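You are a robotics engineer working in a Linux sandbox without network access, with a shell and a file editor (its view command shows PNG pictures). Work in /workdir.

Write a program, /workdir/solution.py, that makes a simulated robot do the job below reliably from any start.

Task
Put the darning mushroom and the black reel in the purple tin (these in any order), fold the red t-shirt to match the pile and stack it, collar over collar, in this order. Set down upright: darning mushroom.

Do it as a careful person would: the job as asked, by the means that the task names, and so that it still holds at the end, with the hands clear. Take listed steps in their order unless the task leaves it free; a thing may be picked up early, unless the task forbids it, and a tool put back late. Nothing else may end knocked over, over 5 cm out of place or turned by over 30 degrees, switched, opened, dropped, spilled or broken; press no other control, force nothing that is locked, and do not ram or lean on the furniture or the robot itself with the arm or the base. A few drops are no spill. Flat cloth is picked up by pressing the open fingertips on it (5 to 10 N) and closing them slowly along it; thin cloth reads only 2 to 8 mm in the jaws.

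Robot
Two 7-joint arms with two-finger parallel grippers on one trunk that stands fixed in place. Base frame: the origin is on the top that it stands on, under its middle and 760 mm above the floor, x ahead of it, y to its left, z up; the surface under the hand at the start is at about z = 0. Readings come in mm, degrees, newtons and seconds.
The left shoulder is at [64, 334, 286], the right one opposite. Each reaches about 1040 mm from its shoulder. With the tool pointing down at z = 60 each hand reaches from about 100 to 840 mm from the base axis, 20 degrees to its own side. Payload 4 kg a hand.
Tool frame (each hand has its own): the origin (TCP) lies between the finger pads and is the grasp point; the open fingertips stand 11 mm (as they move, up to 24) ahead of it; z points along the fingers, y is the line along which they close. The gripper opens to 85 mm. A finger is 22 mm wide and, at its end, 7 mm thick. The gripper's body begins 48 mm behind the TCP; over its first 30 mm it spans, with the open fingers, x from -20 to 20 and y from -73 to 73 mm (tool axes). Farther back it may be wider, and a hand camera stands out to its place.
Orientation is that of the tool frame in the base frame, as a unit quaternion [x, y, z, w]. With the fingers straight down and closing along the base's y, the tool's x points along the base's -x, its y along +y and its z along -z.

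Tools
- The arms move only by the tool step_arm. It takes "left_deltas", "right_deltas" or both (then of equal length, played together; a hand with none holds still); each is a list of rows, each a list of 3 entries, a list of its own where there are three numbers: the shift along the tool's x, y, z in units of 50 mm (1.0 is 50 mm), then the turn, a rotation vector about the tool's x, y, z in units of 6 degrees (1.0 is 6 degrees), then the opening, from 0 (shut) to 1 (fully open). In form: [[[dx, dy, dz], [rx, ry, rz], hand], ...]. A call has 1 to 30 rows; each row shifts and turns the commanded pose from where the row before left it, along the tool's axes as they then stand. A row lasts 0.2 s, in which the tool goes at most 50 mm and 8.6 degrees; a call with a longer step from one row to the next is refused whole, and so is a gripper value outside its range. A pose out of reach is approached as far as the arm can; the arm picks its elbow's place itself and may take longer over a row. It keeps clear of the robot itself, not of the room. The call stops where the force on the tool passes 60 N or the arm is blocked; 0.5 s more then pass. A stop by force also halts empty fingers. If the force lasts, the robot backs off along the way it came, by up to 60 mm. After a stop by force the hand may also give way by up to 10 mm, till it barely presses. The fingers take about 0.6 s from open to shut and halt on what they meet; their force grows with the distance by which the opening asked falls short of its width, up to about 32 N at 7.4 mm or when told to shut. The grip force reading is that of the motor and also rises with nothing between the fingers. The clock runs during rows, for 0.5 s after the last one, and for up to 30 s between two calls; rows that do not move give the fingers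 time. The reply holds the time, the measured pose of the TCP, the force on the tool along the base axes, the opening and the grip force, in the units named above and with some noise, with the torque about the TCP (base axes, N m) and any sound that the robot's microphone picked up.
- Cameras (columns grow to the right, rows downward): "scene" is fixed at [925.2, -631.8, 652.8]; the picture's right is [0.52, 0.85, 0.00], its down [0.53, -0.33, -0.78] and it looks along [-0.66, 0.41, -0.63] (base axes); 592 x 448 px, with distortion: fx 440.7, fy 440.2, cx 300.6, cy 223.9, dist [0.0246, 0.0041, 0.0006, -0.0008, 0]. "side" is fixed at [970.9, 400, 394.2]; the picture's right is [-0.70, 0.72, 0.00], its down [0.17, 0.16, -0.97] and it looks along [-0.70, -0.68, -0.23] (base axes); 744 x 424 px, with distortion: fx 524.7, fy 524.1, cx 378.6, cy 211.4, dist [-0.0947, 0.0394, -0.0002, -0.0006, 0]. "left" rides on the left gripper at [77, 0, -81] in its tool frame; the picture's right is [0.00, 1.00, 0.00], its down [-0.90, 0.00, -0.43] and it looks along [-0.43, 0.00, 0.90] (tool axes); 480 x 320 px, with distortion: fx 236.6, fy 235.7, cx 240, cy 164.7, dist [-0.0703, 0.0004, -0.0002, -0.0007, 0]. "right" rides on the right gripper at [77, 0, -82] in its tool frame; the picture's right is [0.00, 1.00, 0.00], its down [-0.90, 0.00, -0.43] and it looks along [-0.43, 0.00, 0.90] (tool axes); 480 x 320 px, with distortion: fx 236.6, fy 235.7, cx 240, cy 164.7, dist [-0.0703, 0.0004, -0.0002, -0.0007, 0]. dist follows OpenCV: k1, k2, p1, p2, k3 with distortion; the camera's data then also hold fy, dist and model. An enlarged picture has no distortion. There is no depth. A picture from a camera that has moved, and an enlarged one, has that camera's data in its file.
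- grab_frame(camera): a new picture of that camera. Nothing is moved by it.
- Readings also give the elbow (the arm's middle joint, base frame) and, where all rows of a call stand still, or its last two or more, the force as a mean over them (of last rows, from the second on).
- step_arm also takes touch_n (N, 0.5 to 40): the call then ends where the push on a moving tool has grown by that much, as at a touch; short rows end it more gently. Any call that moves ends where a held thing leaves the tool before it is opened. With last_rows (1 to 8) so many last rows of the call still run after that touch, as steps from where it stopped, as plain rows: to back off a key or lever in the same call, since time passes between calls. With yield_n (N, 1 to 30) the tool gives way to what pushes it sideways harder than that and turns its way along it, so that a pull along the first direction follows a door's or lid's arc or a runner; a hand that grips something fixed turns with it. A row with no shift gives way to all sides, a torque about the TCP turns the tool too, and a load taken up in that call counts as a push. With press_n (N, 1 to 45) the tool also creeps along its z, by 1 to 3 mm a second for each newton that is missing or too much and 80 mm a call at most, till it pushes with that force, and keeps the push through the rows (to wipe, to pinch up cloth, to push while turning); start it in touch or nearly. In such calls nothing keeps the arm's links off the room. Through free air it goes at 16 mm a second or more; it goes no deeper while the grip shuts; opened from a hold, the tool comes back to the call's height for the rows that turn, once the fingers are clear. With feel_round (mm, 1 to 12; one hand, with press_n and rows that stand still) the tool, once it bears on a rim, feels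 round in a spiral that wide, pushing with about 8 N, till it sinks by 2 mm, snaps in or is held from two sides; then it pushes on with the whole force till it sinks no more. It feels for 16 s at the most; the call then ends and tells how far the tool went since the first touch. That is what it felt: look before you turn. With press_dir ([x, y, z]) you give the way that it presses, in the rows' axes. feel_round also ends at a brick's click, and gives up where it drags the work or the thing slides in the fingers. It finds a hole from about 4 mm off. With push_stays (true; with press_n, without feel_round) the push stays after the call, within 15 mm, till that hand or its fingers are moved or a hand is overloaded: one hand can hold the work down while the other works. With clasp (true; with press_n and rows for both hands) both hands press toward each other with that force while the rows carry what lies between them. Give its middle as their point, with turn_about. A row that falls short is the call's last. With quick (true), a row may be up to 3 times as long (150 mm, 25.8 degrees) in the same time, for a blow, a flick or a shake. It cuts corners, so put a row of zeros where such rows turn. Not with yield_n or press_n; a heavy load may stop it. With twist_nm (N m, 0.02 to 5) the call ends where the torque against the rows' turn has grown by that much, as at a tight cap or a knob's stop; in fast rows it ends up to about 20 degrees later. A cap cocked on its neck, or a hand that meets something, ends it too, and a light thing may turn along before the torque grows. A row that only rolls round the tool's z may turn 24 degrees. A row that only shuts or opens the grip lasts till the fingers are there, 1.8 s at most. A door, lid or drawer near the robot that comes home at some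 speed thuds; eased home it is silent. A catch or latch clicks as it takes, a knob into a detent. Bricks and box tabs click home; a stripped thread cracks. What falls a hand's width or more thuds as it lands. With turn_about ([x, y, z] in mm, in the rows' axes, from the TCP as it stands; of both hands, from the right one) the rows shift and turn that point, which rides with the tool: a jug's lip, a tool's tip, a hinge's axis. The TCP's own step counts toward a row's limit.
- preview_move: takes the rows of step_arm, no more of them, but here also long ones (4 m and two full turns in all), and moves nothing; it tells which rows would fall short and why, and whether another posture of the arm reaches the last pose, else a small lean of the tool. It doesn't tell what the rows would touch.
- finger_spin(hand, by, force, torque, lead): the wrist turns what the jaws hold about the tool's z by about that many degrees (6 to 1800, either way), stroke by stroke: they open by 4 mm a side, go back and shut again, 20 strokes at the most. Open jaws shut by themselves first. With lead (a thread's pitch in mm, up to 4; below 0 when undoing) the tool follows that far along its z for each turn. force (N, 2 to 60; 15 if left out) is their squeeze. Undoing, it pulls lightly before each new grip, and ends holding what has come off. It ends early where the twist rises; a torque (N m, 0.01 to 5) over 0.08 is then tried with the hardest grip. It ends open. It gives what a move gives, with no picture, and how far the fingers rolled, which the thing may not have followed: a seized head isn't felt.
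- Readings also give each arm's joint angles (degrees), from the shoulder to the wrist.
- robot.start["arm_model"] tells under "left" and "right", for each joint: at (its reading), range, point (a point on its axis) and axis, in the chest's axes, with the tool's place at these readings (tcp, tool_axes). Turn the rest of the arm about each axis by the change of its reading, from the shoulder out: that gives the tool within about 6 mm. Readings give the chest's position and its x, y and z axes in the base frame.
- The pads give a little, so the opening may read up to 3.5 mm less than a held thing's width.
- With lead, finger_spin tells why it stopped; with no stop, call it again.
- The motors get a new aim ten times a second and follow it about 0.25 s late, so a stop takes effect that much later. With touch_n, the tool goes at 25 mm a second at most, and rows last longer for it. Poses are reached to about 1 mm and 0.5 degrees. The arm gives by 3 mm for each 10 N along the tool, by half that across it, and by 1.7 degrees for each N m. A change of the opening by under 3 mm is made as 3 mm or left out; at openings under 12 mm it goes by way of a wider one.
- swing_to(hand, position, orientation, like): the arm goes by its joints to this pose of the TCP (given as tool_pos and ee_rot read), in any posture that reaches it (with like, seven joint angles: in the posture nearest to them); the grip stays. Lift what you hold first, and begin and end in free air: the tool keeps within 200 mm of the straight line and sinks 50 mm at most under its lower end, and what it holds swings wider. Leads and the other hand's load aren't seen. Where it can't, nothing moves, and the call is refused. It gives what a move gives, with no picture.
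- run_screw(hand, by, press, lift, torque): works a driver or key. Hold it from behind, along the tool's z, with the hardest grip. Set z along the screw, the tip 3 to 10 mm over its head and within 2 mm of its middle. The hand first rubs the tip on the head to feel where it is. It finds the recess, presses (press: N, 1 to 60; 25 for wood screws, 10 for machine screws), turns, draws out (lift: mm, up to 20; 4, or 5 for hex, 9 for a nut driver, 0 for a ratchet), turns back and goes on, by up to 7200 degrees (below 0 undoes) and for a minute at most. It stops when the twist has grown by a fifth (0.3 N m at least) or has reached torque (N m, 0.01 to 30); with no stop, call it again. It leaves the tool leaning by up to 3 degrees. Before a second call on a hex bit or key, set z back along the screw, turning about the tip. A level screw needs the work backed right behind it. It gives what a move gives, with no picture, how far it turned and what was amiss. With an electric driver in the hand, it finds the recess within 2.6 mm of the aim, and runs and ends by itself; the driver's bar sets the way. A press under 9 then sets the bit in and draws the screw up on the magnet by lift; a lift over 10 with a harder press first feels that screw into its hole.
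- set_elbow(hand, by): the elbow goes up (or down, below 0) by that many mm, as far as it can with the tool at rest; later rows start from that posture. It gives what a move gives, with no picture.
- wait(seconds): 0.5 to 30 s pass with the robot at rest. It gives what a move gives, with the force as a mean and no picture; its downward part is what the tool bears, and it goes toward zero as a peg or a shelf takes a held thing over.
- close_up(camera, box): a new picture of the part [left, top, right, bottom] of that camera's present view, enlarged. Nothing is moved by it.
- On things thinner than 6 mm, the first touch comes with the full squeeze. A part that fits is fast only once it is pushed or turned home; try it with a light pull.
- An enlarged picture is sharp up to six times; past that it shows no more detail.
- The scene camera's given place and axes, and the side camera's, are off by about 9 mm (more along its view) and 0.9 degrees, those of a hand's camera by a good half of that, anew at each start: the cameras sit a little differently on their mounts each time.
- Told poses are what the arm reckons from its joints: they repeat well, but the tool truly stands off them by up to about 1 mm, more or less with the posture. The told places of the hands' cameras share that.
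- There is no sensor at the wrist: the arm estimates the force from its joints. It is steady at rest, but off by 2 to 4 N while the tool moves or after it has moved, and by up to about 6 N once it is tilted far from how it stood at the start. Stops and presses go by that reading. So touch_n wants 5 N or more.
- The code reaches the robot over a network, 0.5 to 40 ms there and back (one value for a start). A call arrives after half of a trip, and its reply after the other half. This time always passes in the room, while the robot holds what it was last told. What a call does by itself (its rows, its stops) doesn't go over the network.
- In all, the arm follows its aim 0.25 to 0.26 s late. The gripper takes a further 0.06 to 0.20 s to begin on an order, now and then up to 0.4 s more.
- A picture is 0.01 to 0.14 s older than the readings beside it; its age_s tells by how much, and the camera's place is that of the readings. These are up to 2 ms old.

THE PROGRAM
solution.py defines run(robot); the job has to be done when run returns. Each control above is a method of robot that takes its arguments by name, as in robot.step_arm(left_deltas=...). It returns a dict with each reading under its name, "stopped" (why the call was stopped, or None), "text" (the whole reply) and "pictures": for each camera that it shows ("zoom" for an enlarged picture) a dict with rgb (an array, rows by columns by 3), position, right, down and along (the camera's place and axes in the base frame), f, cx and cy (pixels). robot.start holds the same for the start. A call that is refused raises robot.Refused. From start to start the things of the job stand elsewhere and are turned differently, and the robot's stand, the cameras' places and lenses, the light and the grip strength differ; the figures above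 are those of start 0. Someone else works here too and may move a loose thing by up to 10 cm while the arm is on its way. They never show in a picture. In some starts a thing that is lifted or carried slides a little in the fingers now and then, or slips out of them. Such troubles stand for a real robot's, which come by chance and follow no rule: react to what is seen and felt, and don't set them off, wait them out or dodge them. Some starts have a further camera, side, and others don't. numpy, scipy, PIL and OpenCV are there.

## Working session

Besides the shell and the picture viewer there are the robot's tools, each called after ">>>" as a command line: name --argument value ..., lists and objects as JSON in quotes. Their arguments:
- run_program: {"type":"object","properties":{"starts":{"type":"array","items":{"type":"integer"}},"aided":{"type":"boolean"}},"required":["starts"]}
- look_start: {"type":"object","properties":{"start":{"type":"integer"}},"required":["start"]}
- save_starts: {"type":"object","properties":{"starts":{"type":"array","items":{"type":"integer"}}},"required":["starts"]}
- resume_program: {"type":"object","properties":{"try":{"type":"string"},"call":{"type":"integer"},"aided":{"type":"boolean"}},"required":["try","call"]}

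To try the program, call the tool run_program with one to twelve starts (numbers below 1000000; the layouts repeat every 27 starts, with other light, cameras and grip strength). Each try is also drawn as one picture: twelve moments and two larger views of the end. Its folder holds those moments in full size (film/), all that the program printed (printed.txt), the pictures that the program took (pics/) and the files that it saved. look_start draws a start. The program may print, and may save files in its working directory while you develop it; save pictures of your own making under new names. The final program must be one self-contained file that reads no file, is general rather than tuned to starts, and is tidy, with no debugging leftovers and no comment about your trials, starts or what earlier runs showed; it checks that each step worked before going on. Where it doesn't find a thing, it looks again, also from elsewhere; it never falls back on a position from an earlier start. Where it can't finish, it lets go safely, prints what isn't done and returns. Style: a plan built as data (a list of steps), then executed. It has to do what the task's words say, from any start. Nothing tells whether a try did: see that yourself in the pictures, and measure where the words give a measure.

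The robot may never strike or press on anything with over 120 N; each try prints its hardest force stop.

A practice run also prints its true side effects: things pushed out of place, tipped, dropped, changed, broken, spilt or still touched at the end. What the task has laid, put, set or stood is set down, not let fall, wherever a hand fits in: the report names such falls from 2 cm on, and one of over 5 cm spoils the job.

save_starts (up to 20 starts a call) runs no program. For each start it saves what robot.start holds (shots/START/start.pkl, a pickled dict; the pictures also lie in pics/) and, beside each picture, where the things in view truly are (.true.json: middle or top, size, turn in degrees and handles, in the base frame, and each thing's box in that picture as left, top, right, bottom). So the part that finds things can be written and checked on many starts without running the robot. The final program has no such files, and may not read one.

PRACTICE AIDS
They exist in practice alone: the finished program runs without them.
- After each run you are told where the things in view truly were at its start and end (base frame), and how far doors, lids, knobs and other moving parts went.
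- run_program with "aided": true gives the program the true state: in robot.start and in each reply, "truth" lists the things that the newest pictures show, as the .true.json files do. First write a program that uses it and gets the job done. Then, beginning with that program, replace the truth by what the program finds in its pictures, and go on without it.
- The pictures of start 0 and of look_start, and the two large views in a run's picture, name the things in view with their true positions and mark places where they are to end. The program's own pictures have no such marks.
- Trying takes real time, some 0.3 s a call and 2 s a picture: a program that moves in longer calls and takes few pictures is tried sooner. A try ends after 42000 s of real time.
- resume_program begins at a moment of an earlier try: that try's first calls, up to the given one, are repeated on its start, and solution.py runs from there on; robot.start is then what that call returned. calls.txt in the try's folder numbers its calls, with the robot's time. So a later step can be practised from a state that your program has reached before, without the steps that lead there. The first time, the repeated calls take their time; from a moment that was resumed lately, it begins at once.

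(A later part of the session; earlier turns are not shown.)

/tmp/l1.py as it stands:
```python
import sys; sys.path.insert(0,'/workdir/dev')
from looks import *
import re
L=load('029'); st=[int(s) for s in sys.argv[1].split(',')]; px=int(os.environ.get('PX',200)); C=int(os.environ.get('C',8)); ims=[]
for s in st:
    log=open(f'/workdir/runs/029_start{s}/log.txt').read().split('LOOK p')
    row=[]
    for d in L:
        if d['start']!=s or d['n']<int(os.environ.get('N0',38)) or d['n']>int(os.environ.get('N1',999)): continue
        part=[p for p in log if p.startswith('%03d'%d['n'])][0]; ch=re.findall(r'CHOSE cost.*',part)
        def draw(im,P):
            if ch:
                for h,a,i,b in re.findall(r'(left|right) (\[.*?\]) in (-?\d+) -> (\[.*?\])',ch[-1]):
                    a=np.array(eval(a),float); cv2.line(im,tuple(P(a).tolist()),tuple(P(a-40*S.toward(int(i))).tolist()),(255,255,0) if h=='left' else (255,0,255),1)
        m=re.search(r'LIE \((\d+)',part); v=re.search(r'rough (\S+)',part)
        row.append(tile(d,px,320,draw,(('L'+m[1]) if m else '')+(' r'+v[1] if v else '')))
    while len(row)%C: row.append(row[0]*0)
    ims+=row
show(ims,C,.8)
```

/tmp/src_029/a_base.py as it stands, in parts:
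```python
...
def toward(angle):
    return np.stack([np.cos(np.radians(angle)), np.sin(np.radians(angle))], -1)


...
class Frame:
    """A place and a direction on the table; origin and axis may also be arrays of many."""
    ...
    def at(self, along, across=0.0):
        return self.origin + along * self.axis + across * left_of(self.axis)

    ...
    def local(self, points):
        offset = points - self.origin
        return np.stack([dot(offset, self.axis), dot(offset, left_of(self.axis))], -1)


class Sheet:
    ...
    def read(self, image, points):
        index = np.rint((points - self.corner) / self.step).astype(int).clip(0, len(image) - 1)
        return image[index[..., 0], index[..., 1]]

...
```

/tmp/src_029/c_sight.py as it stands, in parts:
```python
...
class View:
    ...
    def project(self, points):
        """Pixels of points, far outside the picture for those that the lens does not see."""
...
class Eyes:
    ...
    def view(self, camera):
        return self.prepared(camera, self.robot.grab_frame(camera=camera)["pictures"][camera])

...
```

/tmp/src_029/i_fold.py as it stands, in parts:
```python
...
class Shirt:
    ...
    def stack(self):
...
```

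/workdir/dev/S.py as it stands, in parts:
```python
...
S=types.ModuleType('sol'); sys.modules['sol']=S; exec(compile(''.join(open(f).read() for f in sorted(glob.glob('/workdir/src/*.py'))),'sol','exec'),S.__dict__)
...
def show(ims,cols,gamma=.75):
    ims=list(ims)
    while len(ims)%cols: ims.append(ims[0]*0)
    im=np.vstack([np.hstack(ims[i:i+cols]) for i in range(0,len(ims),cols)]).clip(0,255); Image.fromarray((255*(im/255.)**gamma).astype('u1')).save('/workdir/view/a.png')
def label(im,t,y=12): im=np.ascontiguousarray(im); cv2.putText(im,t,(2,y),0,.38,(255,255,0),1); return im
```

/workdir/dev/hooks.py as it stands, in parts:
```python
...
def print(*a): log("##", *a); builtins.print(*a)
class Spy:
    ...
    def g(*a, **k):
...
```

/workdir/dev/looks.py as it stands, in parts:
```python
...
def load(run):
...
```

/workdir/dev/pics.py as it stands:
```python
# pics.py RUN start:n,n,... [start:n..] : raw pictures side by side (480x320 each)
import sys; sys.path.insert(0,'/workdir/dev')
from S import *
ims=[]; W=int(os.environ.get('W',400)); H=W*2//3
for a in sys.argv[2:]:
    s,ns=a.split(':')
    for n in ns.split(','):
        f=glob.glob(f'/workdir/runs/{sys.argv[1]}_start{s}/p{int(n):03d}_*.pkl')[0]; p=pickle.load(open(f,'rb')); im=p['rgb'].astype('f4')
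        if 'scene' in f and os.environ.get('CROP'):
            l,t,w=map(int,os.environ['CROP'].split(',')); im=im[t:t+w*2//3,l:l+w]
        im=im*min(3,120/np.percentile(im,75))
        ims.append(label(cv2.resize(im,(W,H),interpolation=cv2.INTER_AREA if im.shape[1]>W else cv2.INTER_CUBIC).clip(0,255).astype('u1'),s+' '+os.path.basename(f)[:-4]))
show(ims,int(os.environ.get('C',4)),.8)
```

```bash
cd /workdir; awk '/LOOK p030/,/STRETCH/' runs/029_start2177/log.txt | cut -c1-230 | head -32; awk '/LOOK p041/,/LOOK p053/' runs/029_start2185/log.txt | cut -c1-230 | grep -v ' look t' | head -40; W=400 C=4 python3 dev/pics.py 029 2177:30,31,33,181,182,184,186 2185:41,47,48,50,53
```

```text
LOOK p030_look_right.pkl t=149.6 wall=2298 spread 0.32 truth [[481, -394, 2], [578, -345, 2], [602, -45, 9], [478, -460, 7], [605, -291, 13]] 0.32 64.0
LIE None
CHOSE cost 6.7 span 470 left [597, -63] in -59 -> [377, -341, 13] right [475, -444] in 33 -> [679, -701, 12] stroke -140 cpu 1.0
  . ready t=157.5 swing [19s] l [587 -46 180 -149 1 -2] F[1 -1 -1] g39.4 j[34 50 -1 48 0 79 114] like[35 50 0 48 0 79 114]
  . ready t=160.1 swing [7s] r [455 -451 180 -57 -1 7] F[0 2 -1] g40.2 j[-23 23 -1 98 -6 62 -32] like[-22 23 0 99 0 62 -35]
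  . ready t=161.3 n3 [3s] l [587 -45 68 -149 1 -2] F[1 -1 -1] g39.4 j[34 55 -1 59 -1 64 114] | r [455 -451 70 -57 -1 7] F[1 0 0] g40.2 j[-23 33 -1 107 -7 44 -30] 
  PREVIEW 22 every row is in reach
PINCH {'left': (2.0, 0.5), 'right': (2.0, 0.5)}
CORR p031_pinch_left.pkl [1, 1]
CORR p032_pinch_right.pkl [1, 2]
  . pinch t=162.5 n2 [10s] l [587 -45 30 -149 1 -2] F[2 0 0] g39.4 j[34 58 -1 60 0 59 114] | r [456 -448 31 -56 -1 7] F[1 1 -1] g40.2 j[-22 37 -1 109 -8 38 -29] 
  . pinch t=164.6 n7 [52s] l [588 -45 8 -149 0 0] F[0 1 2] g39.8 j[35 61 0 57 0 61 113] | r [457 -449 4 -57 -3 5] F[1 0 3] g40.6 j[-20 41 0 108 -7 36 -31] 
  ! stopped in row 7 (left hand): the force on the tool changed by as much as was asked; the commanded pose now lies on the row's line, as far along as the tool got
  . pinch t=165.9 n3 [37s] l [588 -45 7 -149 0 0] F[1 1 1] g39.4 j[35 61 -1 56 1 62 113] 
  ! stopped in row 3 (left hand): the force on the tool changed by as much as was asked; the commanded pose now lies on the row's line, as far along as the tool got
  . pinch t=167.1 n2 [35s] r [457 -449 3 -57 -3 5] F[1 1 2] g40.2 j[-20 41 0 108 -7 36 -31] 
  ! stopped in row 2 (right hand): the force on the tool changed by as much as was asked; the commanded pose now lies on the row's line, as far along as the tool got
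  . pinch t=168.4 n4 [36s] l [590 -47 13 -149 6 -10] F[0 0 12] g39.8 j[30 54 -5 74 -2 41 117] | r [455 -449 3 -57 3 10] F[0 1 9] g40.6 j[-30 40 -7 113 -12 29 -22] 
SEAT {'left': [9.5, 8.8], 'right': [4.2, 0.1]}
  . pinch t=171.0 n10 [80s] l [599 -60 9 -149 3 -4] F[-2 5 18] g2.0 j[34 60 -3 60 0 56 114] | r [470 -440 3 -56 9 13] F[0 0 3] g4.3 j[-37 41 -14 114 -15 24 -16] 
TIPS shut left z[9.5, 8.7] cmd[6.5, 5.8] pitch 5.2 lean -0 F18 g2.0 | right z[2.6, -0.2] cmd[1.2, -1.2] pitch 14.5 lean 6 F3 g4.3
  . stretch t=172.4 n4 [42s] l [595 -59 77 -149 2 -4] F[2 0 -2] g2.0 j[34 55 -3 57 1 64 113] | r [471 -439 86 -57 9 13] F[0 0 -1] g3.9 j[-37 30 -13 112 -15 37 -19] 
  . stretch t=174.8 n8 [70s] l [609 -27 86 -149 2 -4] F[0 -3 -1] g2.0 j[31 54 -3 58 0 64 117] | r [460 -473 85 -57 9 13] F[1 4 -2] g4.3 j[-41 31 -13 110 -15 39 -14] 
STRETCH 470 -> 470
LOOK p041_look_right.pkl t=173.5 wall=2979 spread 0.65 truth [[698, -692, 19], [724, -386, 18], [387, -327, 2], [853, -398, 5], [627, -266, 2]] 0.67 38.0
LIE (4, [558, -687], 80, 3.3, [('hem', -1), ('cuff', 1), ('cuff', -1)])
NECK p042_face_zright.pkl 0.028 true face 1
TRY relayings
CHOSE cost 31.9 span 460 left [394, -340] in -29 -> [298, -307, 11] right [829, -407] in 136 -> [594, -659, 10] stroke -140 cpu 2.8
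  . ready t=186.2 swing [36s] l [372 -339 180 61 4 -19] F[0 2 0] g29.5 j[62 50 -1 51 -5 60 -122] like[63 50 0 51 0 60 -124]
  . ready t=188.9 swing [9s] r [848 -416 179 46 31 29] F[1 0 -1] g39.6 j[-28 61 -21 44 -23 59 76] like[-21 60 0 44 0 63 67]
  . ready t=190.1 n3 [4s] l [372 -340 72 61 -3 -12] F[1 0 1] g39.6 j[60 64 -2 40 -8 67 -120] | r [849 -416 79 46 31 36] F[1 2 0] g39.6 j[-31 73 -26 42 -26 56 86] 
  PREVIEW 22 every row is in reach
PINCH {'left': (2.0, 0.5), 'right': (2.0, 0.5)}
CORR p043_pinch_left.pkl [0, 2]
CORR p044_pinch_right.pkl [6, -2]
  . pinch t=191.2 n2 [4s] l [372 -337 32 61 -3 -12] F[0 0 -1] g39.6 j[60 66 -2 42 -8 63 -119] | r [854 -418 39 46 31 36] F[1 -1 1] g39.6 j[-31 77 -26 40 -26 55 87] 
  . pinch t=193.1 n7 [37s] l [372 -338 3 62 -5 -11] F[0 0 6] g40.0 j[60 71 -2 37 -9 66 -119] | r [855 -418 9 46 33 35] F[-2 1 5] g40.0 j[-32 79 -27 44 -27 48 92] 
  . pinch t=194.4 n4 [87s] l [371 -338 3 61 0 -14] F[0 2 10] g40.7 j[61 65 -2 51 -5 52 -120] | r [856 -418 10 46 28 40] F[0 2 2] g39.6 j[-29 85 -25 27 -26 64 85] 
SEAT {'left': [2.9, -0.2], 'right': [2.3, 0.0]}
  . pinch t=196.9 n9 [147s] l [385 -347 4 61 7 -18] F[-4 4 9] g3.2 j[64 62 1 58 -3 40 -123] | r [840 -407 10 46 23 45] F[1 -3 4] g2.0 j[-25 94 -25 3 -26 83 76] 
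TIPS shut left z[2.4, -0.2] cmd[-0.1, -2.4] pitch 14.7 lean -12 F9 g3.2 | right z[1.9, -0.1] cmd[-0.7, -2.7] pitch 14.7 lean -48 F4 g2.0
  . stretch t=198.8 n5 [100s] l [387 -345 81 61 7 -17] F[1 2 -1] g2.8 j[64 57 2 55 -4 49 -123] | r [839 -406 83 46 29 31] F[0 1 -3] g2.0 j[-27 67 -18 48 -28 53 83] 
STRETCH 460 -> 458
  . carry t=204.3 n20 [212s] l [660 -3 349 20 19 -12] F[0 2 0] g2.8 j[25 36 -7 48 3 74 -51] | r [954 -355 351 5 56 -14] F[3 -1 -2] g2.0 j[16 49 31 51 -13 28 6] 
  . carry t=208.9 n20 [171s] l [301 -311 21 20 -5 -3] F[3 -3 5] g2.8 j[64 66 -6 43 0 70 -87] | r [593 -656 10 5 0 0] F[2 0 0] g2.0 j[-24 59 17 64 -17 60 47] 
  . letgo t=212.4 n11 [85s] l [270 -325 68 20 -6 -2] F[0 -1 -1] g29.5 j[67 66 -6 36 -1 80 -90] | r [567 -679 75 5 0 0] F[1 0 0] g29.5 j[-27 53 17 64 -15 66 49] 
LOOK p053_look_right.pkl t=233.8 wall=3968 spread 0.70 truth [[794, -425, 2], [600, -177, 7], [294, -321, 11], [596, -662, 3], [532, -411, 6]] 0.72 24.0
```

View /workdir/view/a.png

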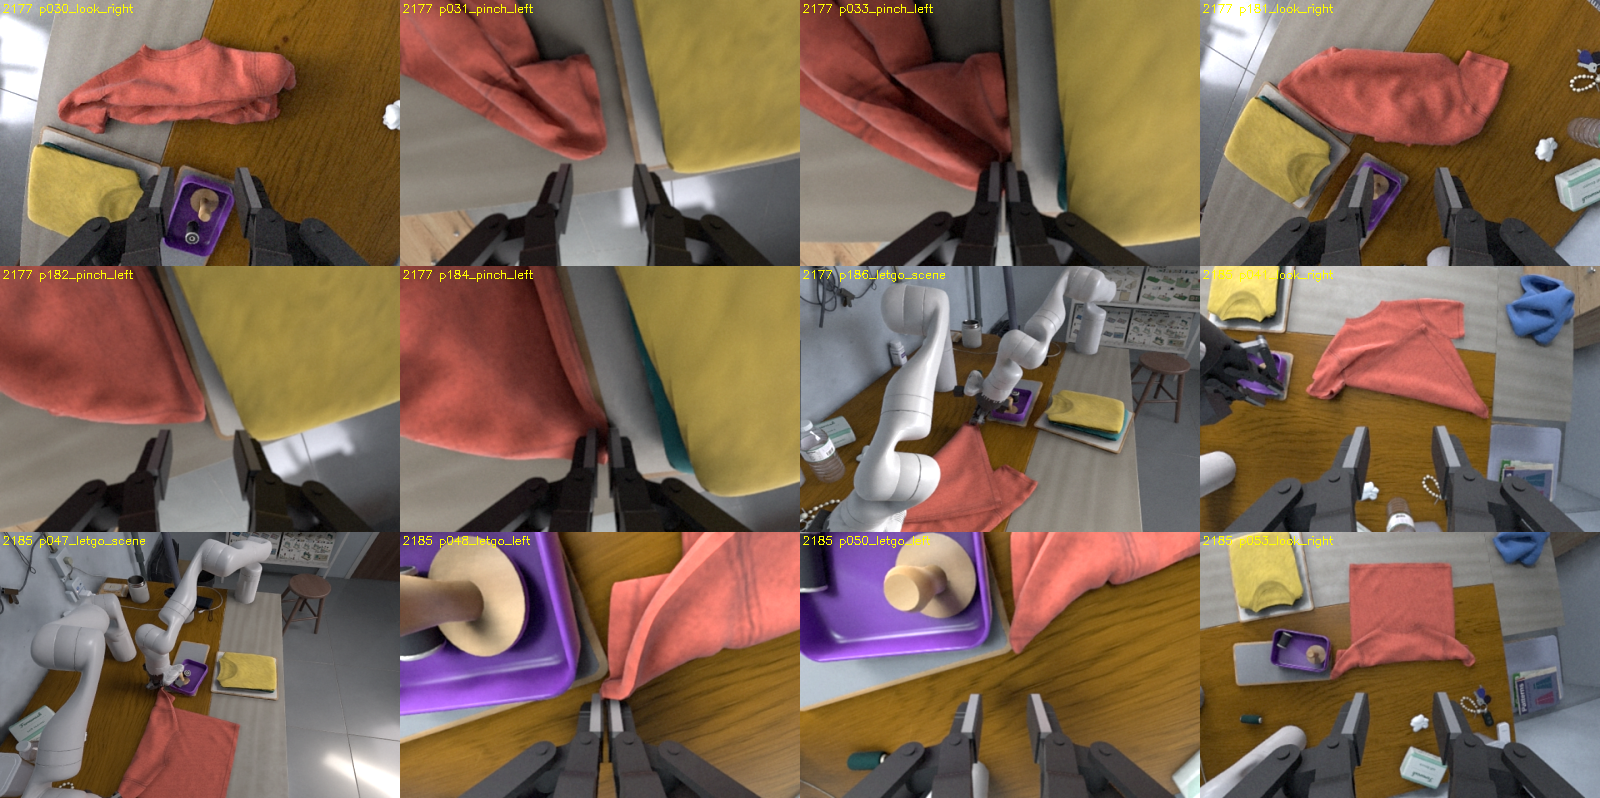

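```bash
cd /workdir; grep -E "^(LOOK|LIE|CHOSE|NECK|VERD|PLACER|DESK|NOT)" runs/029_start2185/log.txt | cut -c1-170 | sed -n '1,3p;30,75p'; PX=240 C=7 python3 /tmp/l1.py 2185,2161
```

```text
NECK p020_pile_zleft.pkl 0.014 true face 
NECK p020_pile_zleft.pkl 0.091 true face 
DESK [445, -8] 47 [225, 190] true [441.0, -11.0, 40.0] 136.0 places 1025
LOOK p093_look_right.pkl t=376.8 wall=6046 spread 0.40 truth [[506, -517, 21], [429, -475, 17], [605, -262, 28], [615, -237, 44], [761, -215, 2]] 0.42 50.0
LOOK p096_look_right.pkl t=378.8 wall=6059 spread 0.41 truth [[506, -517, 21], [429, -475, 17], [605, -262, 28], [615, -237, 44], [761, -215, 2]] 0.42 50.0
LIE None
CHOSE None cpu 0.0
CHOSE cost 4.1 span 0 right [406, -436] in 3 -> [641, -90, 10] stroke 70 cpu 0.1
LOOK p103_look_right.pkl t=425.1 wall=6932 spread 0.42 truth [[589, -249, 2], [587, -132, 19], [627, -462, 8], [491, -533, 1], [485, -401, 11]] 0.43 51.0
LIE None
CHOSE cost 6.0 span 470 left [625, -117] in -107 -> [655, -63, 15] right [503, -517] in 29 -> [957, -423, 17] stroke 40 cpu 1.5
LOOK p113_look_right.pkl t=468.9 wall=7881 spread 0.63 truth [[631, -310, 6], [713, -76, 14], [515, -350, 2], [969, -413, 16], [738, -482, 2]] 0.65 31.0
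LIE (4, [801, -57], -100, 3.1, [('hem', -1), ('cuff', 1), ('cuff', -1)])
NECK p114_face_zright.pkl 0.16 true face -1
CHOSE cost 29.1 span 339 left [690, -77] in -10 -> [313, -425, 18] right [532, -344] in 46 -> [531, -685, 15] stroke -140 cpu 0.6
LOOK p127_look_left.pkl t=526.8 wall=9065 spread 0.83 truth [[436, -313, 2], [302, -408, 2], [518, -698, 13], [736, -265, 6], [712, -528, 2]] 0.84 37.0
LIE (0, [315, -336], -26, 6.7, [('hem', -1), ('cuff', 1), ('cuff', -1)])
NECK p128_face_zleft.pkl 0.11 true face -1
CHOSE cost 18.3 span 460 left [709, -275] in -124 -> [270, -383, 14] right [510, -676] in 108 -> [623, -679, 11] stroke -130 cpu 0.4
LOOK p141_look_right.pkl t=584.8 wall=10072 spread 0.73 truth [[510, -199, 2], [749, -365, 12], [631, -672, 22], [257, -371, 4], [510, -447, 8]] 0.74 28.0
LIE (1, [635, -272], -126, 1.3, [('hem', 1), ('hem', -1), ('cuff', 1), ('cuff', -1)])
CHOSE cost 23.4 span 292 left [517, -233] in -126 -> [325, -333, 15] right [726, -375] in -126 -> [471, -586, 12] stroke -150 cpu 2.0
LOOK p154_look_left.pkl t=648.1 wall=10894 spread 0.89 truth [[315, -348, 11], [456, -598, 2], [776, -481, 6], [574, -106, 7], [723, -236, 12]] 0.9 32.0
LIE (0, [358, -473], 31, 2.1, [('hem', 1), ('hem', -1), ('cuff', 1), ('cuff', -1)])
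NECK p155_face_zleft.pkl 0.087 true face -1
CHOSE cost 21.0 span 460 left [564, -126] in -76 -> [270, -383, 15] right [748, -470] in 110 -> [623, -679, 10] stroke -130 cpu 0.6
LOOK p168_look_right.pkl t=702.8 wall=11723 spread 0.72 truth [[529, -202, 2], [764, -397, 12], [632, -678, 11], [271, -371, 16], [514, -449, 6]] 0.72 26.0
LIE (1, [656, -288], -130, 1.3, [('hem', 1), ('hem', -1), ('cuff', 1), ('cuff', -1)])
CHOSE cost 23.5 span 292 left [533, -233] in -130 -> [325, -333, 15] right [740, -403] in -130 -> [471, -586, 12] stroke -150 cpu 0.3
LOOK p181_look_left.pkl t=768.1 wall=12496 spread 0.92 truth [[318, -336, 13], [445, -594, 2], [781, -508, 7], [557, -91, 11], [742, -257, 2]] 0.97 25.0
LIE (0, [361, -461], 28, 0.7, [('hem', 1), ('hem', -1), ('cuff', 1), ('cuff', -1)])
NECK p182_face_zleft.pkl 0.104 true face -1
CHOSE cost 23.1 span 460 left [518, -157] in -87 -> [270, -383, 15] right [754, -490] in 127 -> [623, -679, 10] stroke -130 cpu 0.4
LOOK p193_look_right.pkl t=833.6 wall=13184 spread 0.69 truth [[484, -204, 2], [726, -377, 12], [622, -681, 12], [287, -333, 5], [524, -445, 6]] 0.7 22.0
LIE (1, [616, -275], -127, 3.5, [('hem', 1), ('hem', -1), ('cuff', 1), ('cuff', -1)])
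CHOSE cost 23.4 span 292 left [475, -234] in -127 -> [325, -333, 15] right [694, -386] in -127 -> [471, -586, 12] stroke -150 cpu 1.9
LOOK p206_look_left.pkl t=885.8 wall=13847 spread 0.91 truth [[308, -339, 9], [447, -604, 2], [779, -511, 5], [542, -153, 1], [734, -259, 5]] 0.93 29.0
LIE (0, [357, -466], 28, 1.0, [('hem', 1), ('hem', -1), ('cuff', 1), ('cuff', -1)])
NECK p207_face_zleft.pkl 0.102 true face -1
CHOSE cost 24.9 span 460 left [532, -178] in -68 -> [270, -383, 16] right [754, -493] in 130 -> [623, -679, 12] stroke -130 cpu 0.3
LOOK p220_look_right.pkl t=943.0 wall=14828 spread 0.67 truth [[446, -221, 2], [701, -390, 11], [619, -688, 7], [294, -331, 9], [516, -454, 6]] 0.68 23.0
LIE (1, [586, -287], -123, 5.7, [('hem', 1), ('hem', -1), ('cuff', 1), ('cuff', -1)])
CHOSE cost 24.1 span 292 left [676, -402] in -123 -> [325, -357, 15] right [438, -260] in -158 -> [471, -610, 13] stroke -150 cpu 1.3
LOOK p233_look_right.pkl t=1010.7 wall=15624 spread 0.92 truth [[467, -628, 2], [316, -370, 4], [544, -202, 1], [760, -448, 1], [737, -267, 3]] 0.93 31.0
LIE (0, [381, -499], 32, 0.3, [('hem', 1), ('hem', -1), ('cuff', 1), ('cuff', -1)])
NECK p234_face_zright.pkl 0.02 true face 1
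VERDICT True doubts 0 rough 0.28 (mean 0.4 p96 3 ridges 0.07) side 0.1 end 7.1 least 4.8
LOOK p238_look_right.pkl t=1020.6 wall=15660 spread 0.92 truth [[467, -628, 2], [316, -370, 4], [544, -202, 1], [760, -448, 1], [737, -267, 3]] 0.93 31.0
CHOSE cost 12.1 span 0 left [331, -371] in -23 -> [374, -454, 25] right [588, -172] in -58 -> [654, -277, 23] stroke -58 cpu 0.8
```

View /workdir/view/a.png

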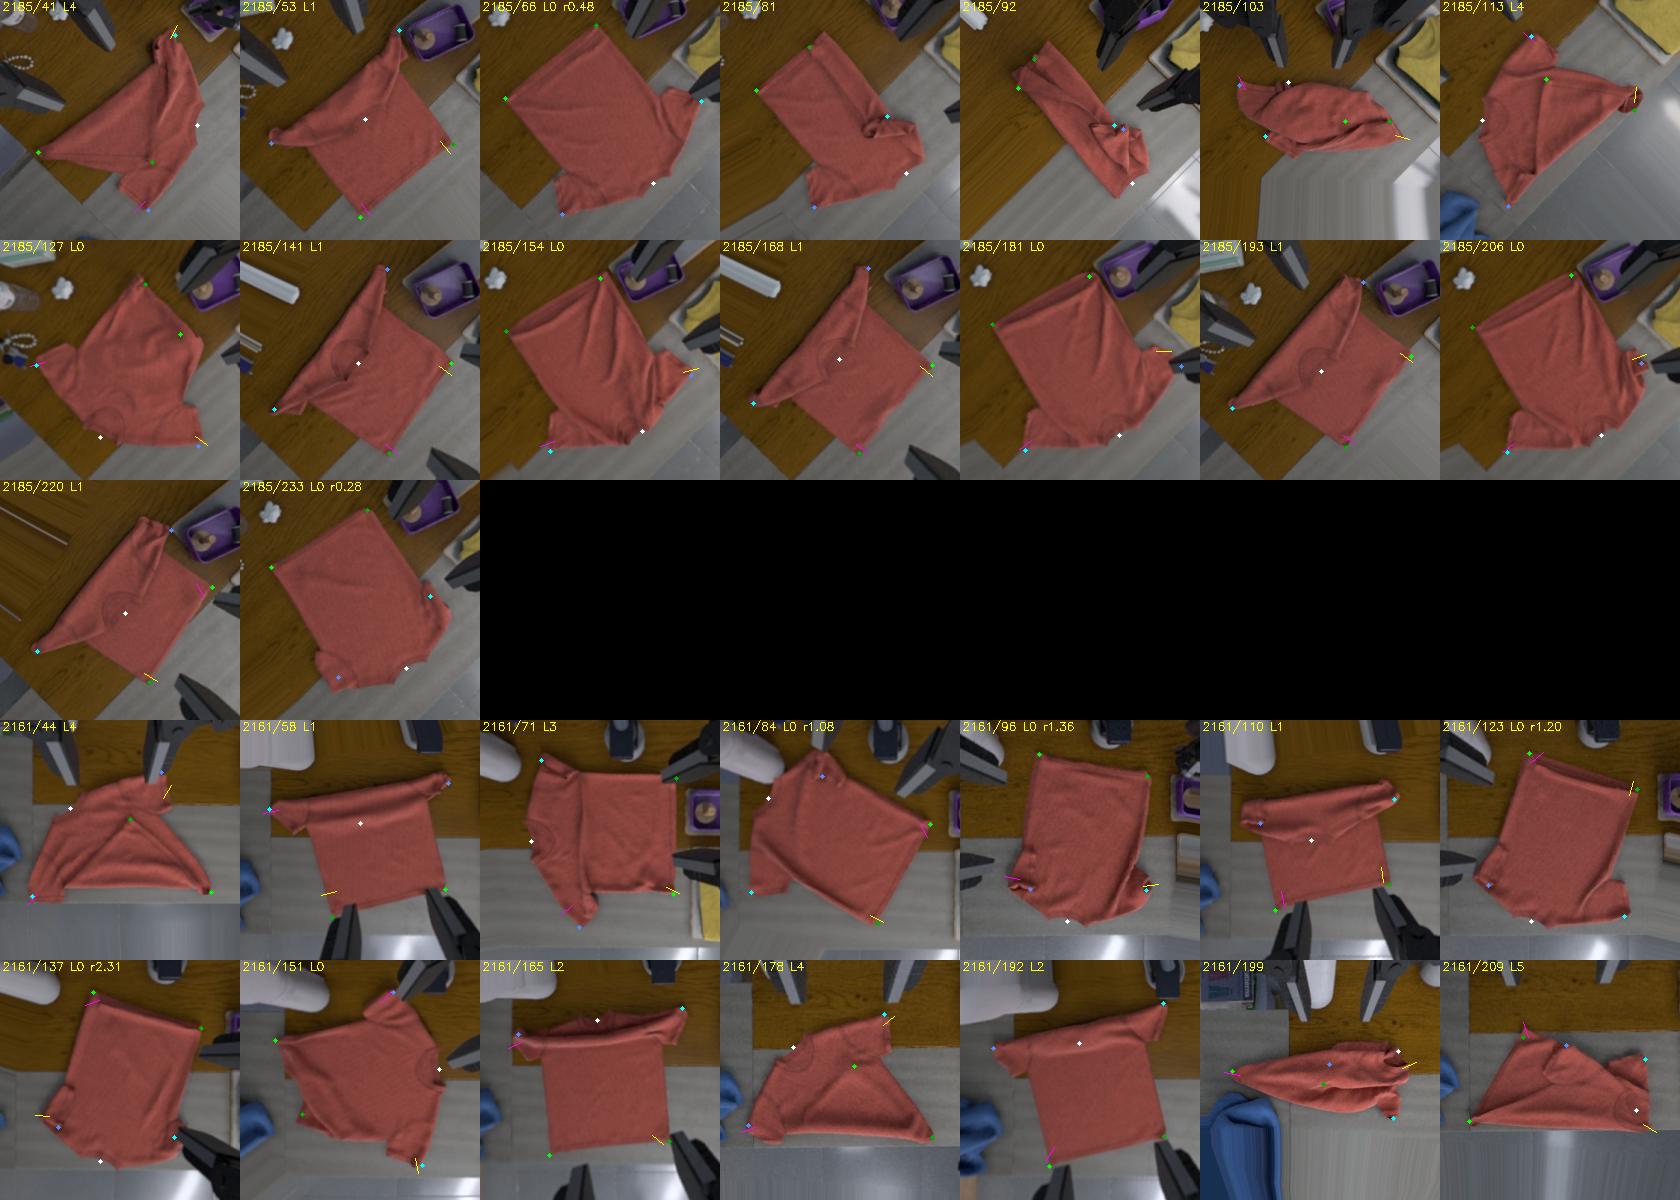

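```bash
cd /workdir; awk '/STEP fold_side -1/,/STEP halve/' runs/029_start2185/log.txt | cut -c1-200 | grep -v ' look t' | head -30; W=400 C=4 python3 dev/pics.py 029 2185:71,76,81,85,86,87,88,89,90,92 2173:127,134
```

```text
STEP fold_side -1
LOOK p085_look_right.pkl t=346.8 wall=5261 spread 0.74 truth [[542, -615, 12], [426, -474, 17], [611, -267, 36], [853, -461, 10], [762, -216, 2]] 0.76 44.0
CHOSE None cpu 0.0
CHOSE cost 2.9 span 0 right [835, -450] in 95 -> [677, -250, 25] stroke 130 cpu 0.1
  . ready t=352.6 swing [27s] r [846 -468 179 5 31 5] F[1 0 -1] g40.7 j[-19 53 -10 52 -6 47 23] like[-15 52 0 52 0 48 20]
  . ready t=353.7 n3 [6s] r [848 -469 75 5 24 5] F[0 0 1] g40.7 j[-17 63 -8 45 -5 50 22] 
  PREVIEW 11 every row is in reach
PINCH {'right': (2.0, 0.5)}
CORR p086_pinch_right.pkl [-2, -6]
  . pinch t=354.7 n2 [4s] r [842 -474 32 5 23 5] F[1 1 2] g40.5 j[-18 66 -8 47 -5 46 24] 
  . pinch t=356.6 n7 [68s] r [843 -474 5 5 24 3] F[0 -1 7] g41.2 j[-16 67 -6 50 -4 40 22] 
  . pinch t=357.9 n4 [71s] r [843 -476 6 5 23 8] F[-1 1 5] g41.2 j[-20 70 -11 45 -6 46 26] 
SEAT {'right': [2.3, 0.0]}
  . pinch t=360.2 n9 [146s] r [842 -459 6 5 23 17] F[0 -2 5] g2.0 j[-24 73 -16 40 -10 52 30] 
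TIPS shut right z[2.2, -0.0] cmd[-0.7, -3.0] pitch 14.5 lean -24 F5 g2.0
  . carry t=363.6 n14 [193s] r [676 -249 25 5 12 1] F[-1 0 -1] g2.0 j[8 49 1 83 0 36 -3] 
  . letgo t=367.1 n12 [147s] r [654 -222 90 5 12 1] F[1 1 0] g30.0 j[12 42 2 84 0 43 -6] 
LOOK p092_look_right.pkl t=375.6 wall=6041 spread 0.41 truth [[506, -517, 21], [429, -475, 17], [605, -262, 28], [615, -237, 44], [761, -215, 2]] 0.42 50.0
STEP halve
```

View /workdir/view/a.png

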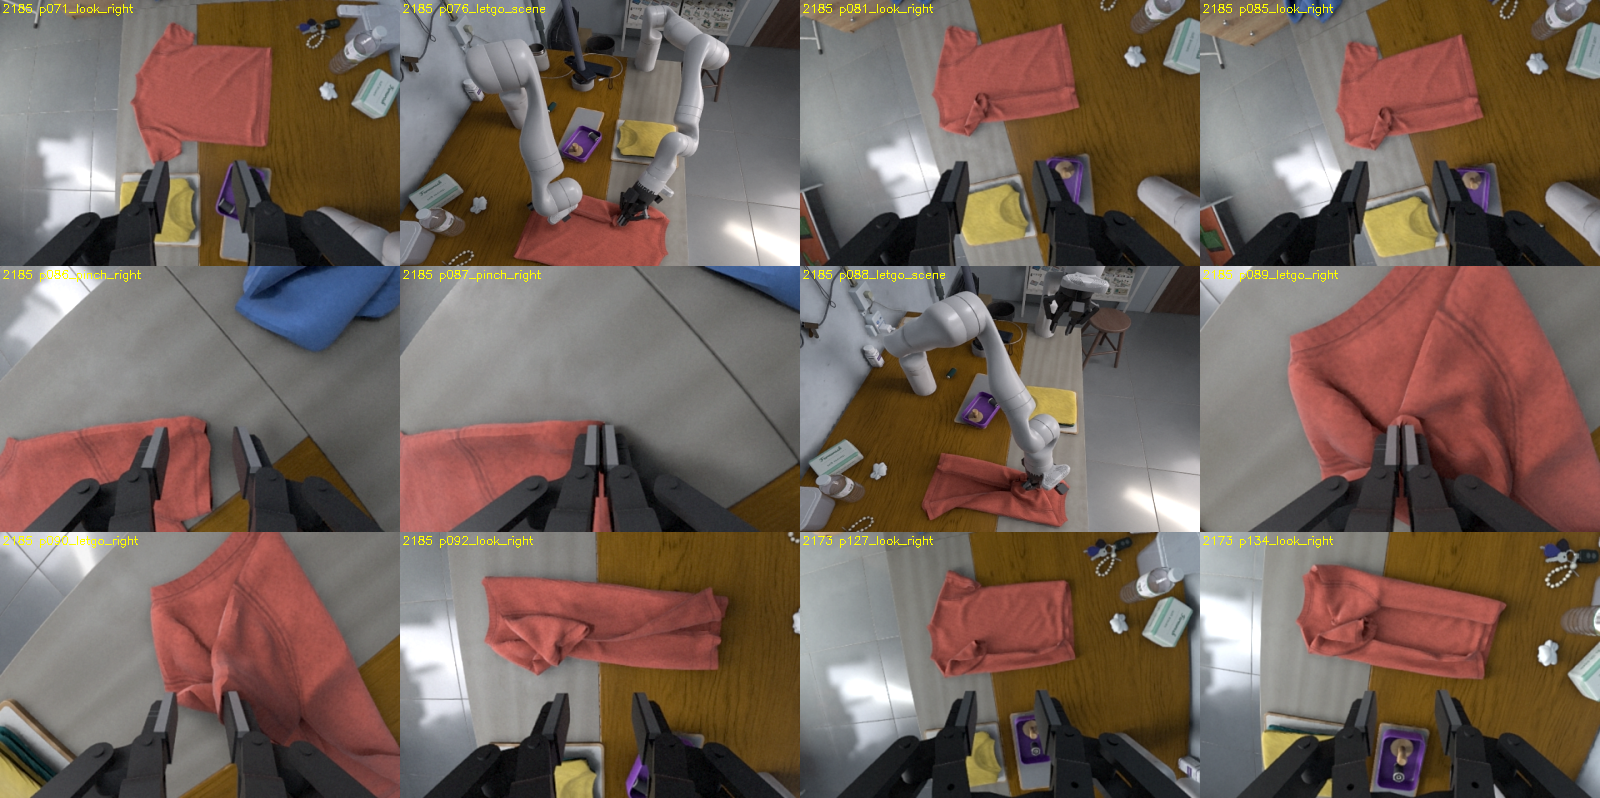

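```bash
cd /workdir; cat > dev/sides.py <<'E'
# sides.py RUN.. : every side fold, with the edge before and after
import sys; sys.path.insert(0,'/workdir/dev')
from looks import *
import re
ims=[]; k=0
for run in sys.argv[1:]:
  for r in sorted(glob.glob(f'/workdir/runs/{run}_start*')):
    log=open(r+'/log.txt').read(); frame=None; side=None; prev=None; ch=None
    for l in log.split('\n'):
        m=re.match(r'LIE \(\d+, (\[.*?\]), (-?\d+)',l)
        if m: frame=S.Frame(np.array(eval(m[1]),float),S.toward(float(m[2])))
        if l.startswith('STEP'): side=int(l.split()[2]) if 'fold_side' in l else None
        if l.startswith('CHOSE cost') and side: ch=l
        if l.startswith('LOOK'):
            f=r+'/'+l.split()[1]; o=pickle.load(open(f[:-4]+'.note','rb'))['outline']
            if ch and side and frame:
                def prof(o):
                    a,c=(frame.local(o)*[1,side]).T; return [int(c[np.abs(a-u)<12].max()) if (np.abs(a-u)<12).any() else 0 for u in (30,110,200,280,330,375)]
                hs=[(np.rint(frame.local(np.array(eval(a),float))*[1,side]).astype(int).tolist(),int((frame.local(np.array(eval(b),float)[:2])*[1,side])[1])) for a,b in re.findall(r'(?:left|right) (\[.*?\]) in -?\d+ -> (\[.*?\])',ch)]
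                print(k,run,r.split('start')[1],'side',side,'holds',[(h,'crease',(h[1]+p)//2) for h,p in hs],'before',prof(prev),'after',prof(o))
                v=view(f); px=170; g=np.stack(np.meshgrid(np.linspace(-40,480,px),np.linspace(-260,260,px),indexing='ij'),-1); P=frame.at(g[...,:1],g[...,1:]*side)
                m=v.project(np.dstack([P,np.full((px,px),8.)])).astype('f4'); im=cv2.remap(v.rgb,m,None,cv2.INTER_LINEAR); im*=130/np.median(im[60:110,70:100,0]); im=im.clip(0,255).astype('u1')
                x=int((94.5+260)/520*px); im[::3,x]=255
                ims.append(label(im,f"{k} {r.split('start')[1]} h{len(hs)} s{side}",10)); k+=1
            ch=None; prev=o
show(ims,10,.8)
E
python3 dev/sides.py 024 027 029 | sed "s/'crease', /c/g"
```

```text
0 027 1082 side 1 holds [([352, 200], c104), ([19, 135], c93)] before [157, 159, 160, 190, 217, 165] after [93, 92, 88, 88, 90, 90]
1 027 1082 side -1 holds [([325, 223], c106), ([21, 139], c90)] before [160, 156, 157, 221, 245, 196] after [90, 95, 92, 93, 96, 99]
2 027 1083 side 1 holds [([20, 115], c88), ([266, 176], c99)] before [137, 148, 154, 195, 183, 181] after [84, 93, 96, 96, 98, 100]
3 027 1083 side -1 holds [([330, 175], c97)] before [150, 153, 155, 191, 197, 196] after [100, 97, 93, 89, 86, 85]
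4 027 1084 side 1 holds [([323, 199], c105)] before [157, 157, 159, 213, 220, 196] after [112, 110, 107, 101, 101, 99]
5 027 1084 side 1 holds [([65, 91], c85)] before [112, 110, 107, 101, 101, 99] after [95, 89, 106, 109, 111, 112]
6 027 1084 side -1 holds [([332, 213], c96)] before [164, 157, 157, 209, 234, 183] after [121, 113, 104, 97, 96, 95]
7 027 1084 side -1 holds [([25, 100], c92)] before [121, 113, 104, 97, 96, 95] after [104, 111, 110, 103, 102, 101]
8 027 1084 side 1 holds [([30, 137], c89), ([327, 160], c102)] before [158, 159, 162, 171, 181, 171] after [96, 108, 112, 101, 97, 89]
9 027 1084 side 1 holds [([177, 90], c84)] before [96, 108, 112, 101, 97, 89] after [92, 95, 97, 99, 98, 90]
10 027 1084 side -1 holds [([321, 175], c99)] before [156, 154, 150, 192, 196, 183] after [158, 137, 91, 88, 94, 97]
11 027 1084 side -1 holds [([55, 135], c92)] before [158, 137, 91, 88, 94, 97] after [106, 113, 92, 95, 100, 104]
12 027 1084 side -1 holds [([134, 95], c88)] before [106, 113, 92, 95, 100, 104] after [99, 93, 89, 89, 94, 97]
13 027 1085 side 1 holds [([351, 199], c105)] before [149, 155, 161, 190, 217, 158] after [133, 131, 91, 91, 91, 90]
14 027 1085 side 1 holds [([58, 122], c95)] before [133, 131, 91, 91, 91, 90] after [90, 89, 94, 96, 95, 93]
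15 027 1085 side -1 holds [([338, 216], c102), ([35, 125], c102)] before [147, 153, 152, 209, 237, 206] after [89, 101, 98, 96, 97, 96]
16 027 1087 side 1 holds [([24, 135], c93), ([353, 213], c101)] before [157, 160, 158, 217, 226, 218] after [87, 89, 100, 106, 108, 110]
17 027 1087 side 1 holds [([367, 88], c86)] before [87, 89, 100, 106, 108, 110] after [86, 92, 103, 107, 109, 109]
18 027 1087 side 1 holds [([373, 88], c86)] before [86, 92, 103, 107, 109, 109] after [88, 95, 106, 111, 112, 113]
19 027 1087 side 1 holds [([376, 91], c87)] before [88, 95, 106, 111, 112, 113] after [88, 93, 107, 111, 113, 113]
20 027 1087 side -1 holds [([16, 141], c90), ([318, 212], c99)] before [161, 156, 156, 213, 233, 188] after [92, 95, 96, 93, 94, 93]
21 027 1087 side 1 holds [([332, 227], c106), ([24, 128], c91)] before [151, 156, 161, 225, 248, 215] after [89, 91, 88, 89, 88, 85]
22 027 1087 side -1 holds [([323, 216], c102), ([26, 135], c86)] before [159, 156, 152, 220, 237, 187] after [91, 94, 100, 102, 105, 105]
23 027 1088 side 1 holds [([26, 136], c90), ([317, 188], c104)] before [157, 156, 159, 192, 209, 187] after [81, 87, 91, 87, 86, 85]
24 027 1088 side -1 holds [([307, 182], c110)] before [160, 160, 159, 200, 200, 196] after [153, 126, 113, 109, 111, 112]
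25 027 1088 side -1 holds [([41, 131], c101)] before [153, 126, 113, 109, 111, 112] after [108, 118, 116, 111, 112, 113]
26 027 1091 side 1 holds [([22, 139], c92), ([288, 164], c104)] before [161, 158, 156, 185, 168, 165] after [91, 98, 102, 107, 110, 113]
27 027 1091 side 1 holds [([352, 91], c90)] before [91, 98, 102, 107, 110, 113] after [92, 99, 103, 108, 111, 112]
28 027 1091 side 1 holds [([399, 95], c92)] before [92, 99, 103, 108, 111, 112] after [92, 99, 105, 110, 113, 114]
29 027 1091 side -1 holds [([311, 164], c93)] before [164, 157, 148, 186, 179, 167] after [158, 121, 100, 88, 85, 82]
30 027 1091 side -1 holds [([48, 136], c86)] before [158, 121, 100, 88, 85, 82] after [97, 101, 104, 94, 91, 88]
31 027 1091 side 1 holds [([32, 136], c91), ([357, 194], c101)] before [157, 157, 153, 189, 205, 203] after [87, 93, 91, 93, 93, 95]
32 027 1091 side -1 holds [([361, 179], c99)] before [161, 159, 157, 177, 195, 201] after [118, 112, 104, 96, 94, 92]
33 027 1091 side -1 holds [([27, 96], c86)] before [118, 112, 104, 96, 94, 92] after [100, 112, 108, 100, 98, 96]
34 027 1092 side 1 holds [([319, 165], c106)] before [159, 159, 162, 184, 186, 180] after [142, 130, 121, 109, 105, 99]
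35 027 1092 side 1 holds [([20, 121], c92)] before [142, 130, 121, 109, 105, 99] after [100, 115, 120, 110, 106, 98]
36 027 1092 side 1 holds [([177, 100], c91)] before [100, 115, 120, 110, 106, 98] after [103, 107, 107, 107, 105, 99]
37 027 1092 side -1 holds [([346, 171], c96)] before [156, 151, 151, 191, 189, 183] after [156, 138, 102, 83, 81, 77]
38 027 1092 side -1 holds [([48, 134], c85)] before [156, 138, 102, 83, 81, 77] after [94, 101, 90, 85, 81, 76]
39 027 1095 side 1 holds [([51, 138], c89), ([288, 181], c104)] before [157, 158, 158, 202, 191, 177] after [80, 86, 89, 90, 87, 87]
40 027 1095 side -1 holds [([346, 198], c106)] before [150, 153, 158, 188, 218, 206] after [110, 107, 100, 102, 105, 107]
41 027 1096 side 1 holds [([320, 205], c104), ([30, 134], c92)] before [157, 158, 158, 195, 227, 168] after [81, 96, 105, 107, 105, 104]
42 027 1096 side -1 holds [([25, 139], c92), ([335, 187], c97)] before [161, 159, 154, 199, 208, 202] after [80, 85, 83, 84, 87, 88]
43 027 1100 side 1 holds [([305, 161], c98), ([26, 137], c91)] before [158, 159, 161, 178, 173, 172] after [94, 99, 96, 90, 87, 84]
44 027 1100 side -1 holds [([332, 179], c107)] before [159, 160, 159, 187, 200, 199] after [116, 107, 103, 97, 97, 97]
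45 027 1100 side -1 holds [([15, 95], c81)] before [116, 107, 103, 97, 97, 97] after [97, 104, 103, 99, 99, 98]
46 027 1100 side 1 holds [([24, 140], c89), ([295, 174], c102)] before [162, 160, 162, 198, 188, 189] after [78, 81, 83, 79, 77, 77]
47 029 2166 side 1 holds [([329, 212], c102), ([29, 140], c90)] before [162, 161, 160, 213, 234, 197] after [85, 91, 95, 93, 93, 92]
48 029 2166 side -1 holds [([25, 130], c93), ([361, 190], c99)] before [151, 155, 156, 179, 202, 210] after [91, 89, 91, 94, 99, 103]
49 029 2169 side 1 holds [([366, 179], c99), ([25, 126], c92)] before [149, 153, 159, 177, 192, 201] after [88, 100, 112, 114, 118, 123]
50 029 2169 side 1 holds [([229, 93], c83)] before [88, 100, 112, 114, 118, 123] after [90, 99, 105, 111, 119, 127]
51 029 2169 side 1 holds [([384, 105], c91)] before [90, 99, 105, 111, 119, 127] after [90, 99, 108, 112, 115, 118]
52 029 2169 side -1 holds [([288, 178], c86)] before [159, 155, 151, 199, 185, 170] after [135, 106, 87, 88, 88, 87]
53 029 2169 side -1 holds [([59, 129], c82)] before [135, 106, 87, 88, 88, 87] after [97, 95, 88, 88, 89, 88]
54 029 2170 side 1 holds [([324, 186], c103), ([20, 137], c89)] before [160, 161, 160, 211, 209, 205] after [92, 96, 99, 101, 102, 100]
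55 029 2170 side -1 holds [([27, 140], c88), ([334, 225], c93)] before [161, 158, 157, 213, 246, 208] after [75, 79, 84, 88, 93, 97]
56 029 2173 side 1 holds [([28, 137], c88), ([278, 172], c99)] before [159, 159, 159, 193, 180, 185] after [80, 91, 97, 97, 99, 103]
57 029 2173 side -1 holds [([357, 191], c89)] before [159, 159, 158, 179, 206, 211] after [104, 100, 95, 91, 92, 91]
58 029 2182 side 1 holds [([338, 181], c101), ([30, 130], c90)] before [152, 156, 159, 181, 202, 164] after [84, 94, 97, 97, 99, 98]
59 029 2182 side -1 holds [([23, 136], c91), ([330, 221], c95)] before [157, 158, 155, 216, 243, 199] after [69, 77, 77, 79, 81, 83]
60 029 2185 side 1 holds [([290, 194], c98), ([25, 137], c93)] before [160, 160, 160, 215, 197, 199] after [87, 88, 86, 76, 108, 98]
61 029 2185 side -1 holds [([332, 219], c92)] before [160, 160, 160, 217, 241, 194] after [62, 49, 53, 53, 53, 53]
```

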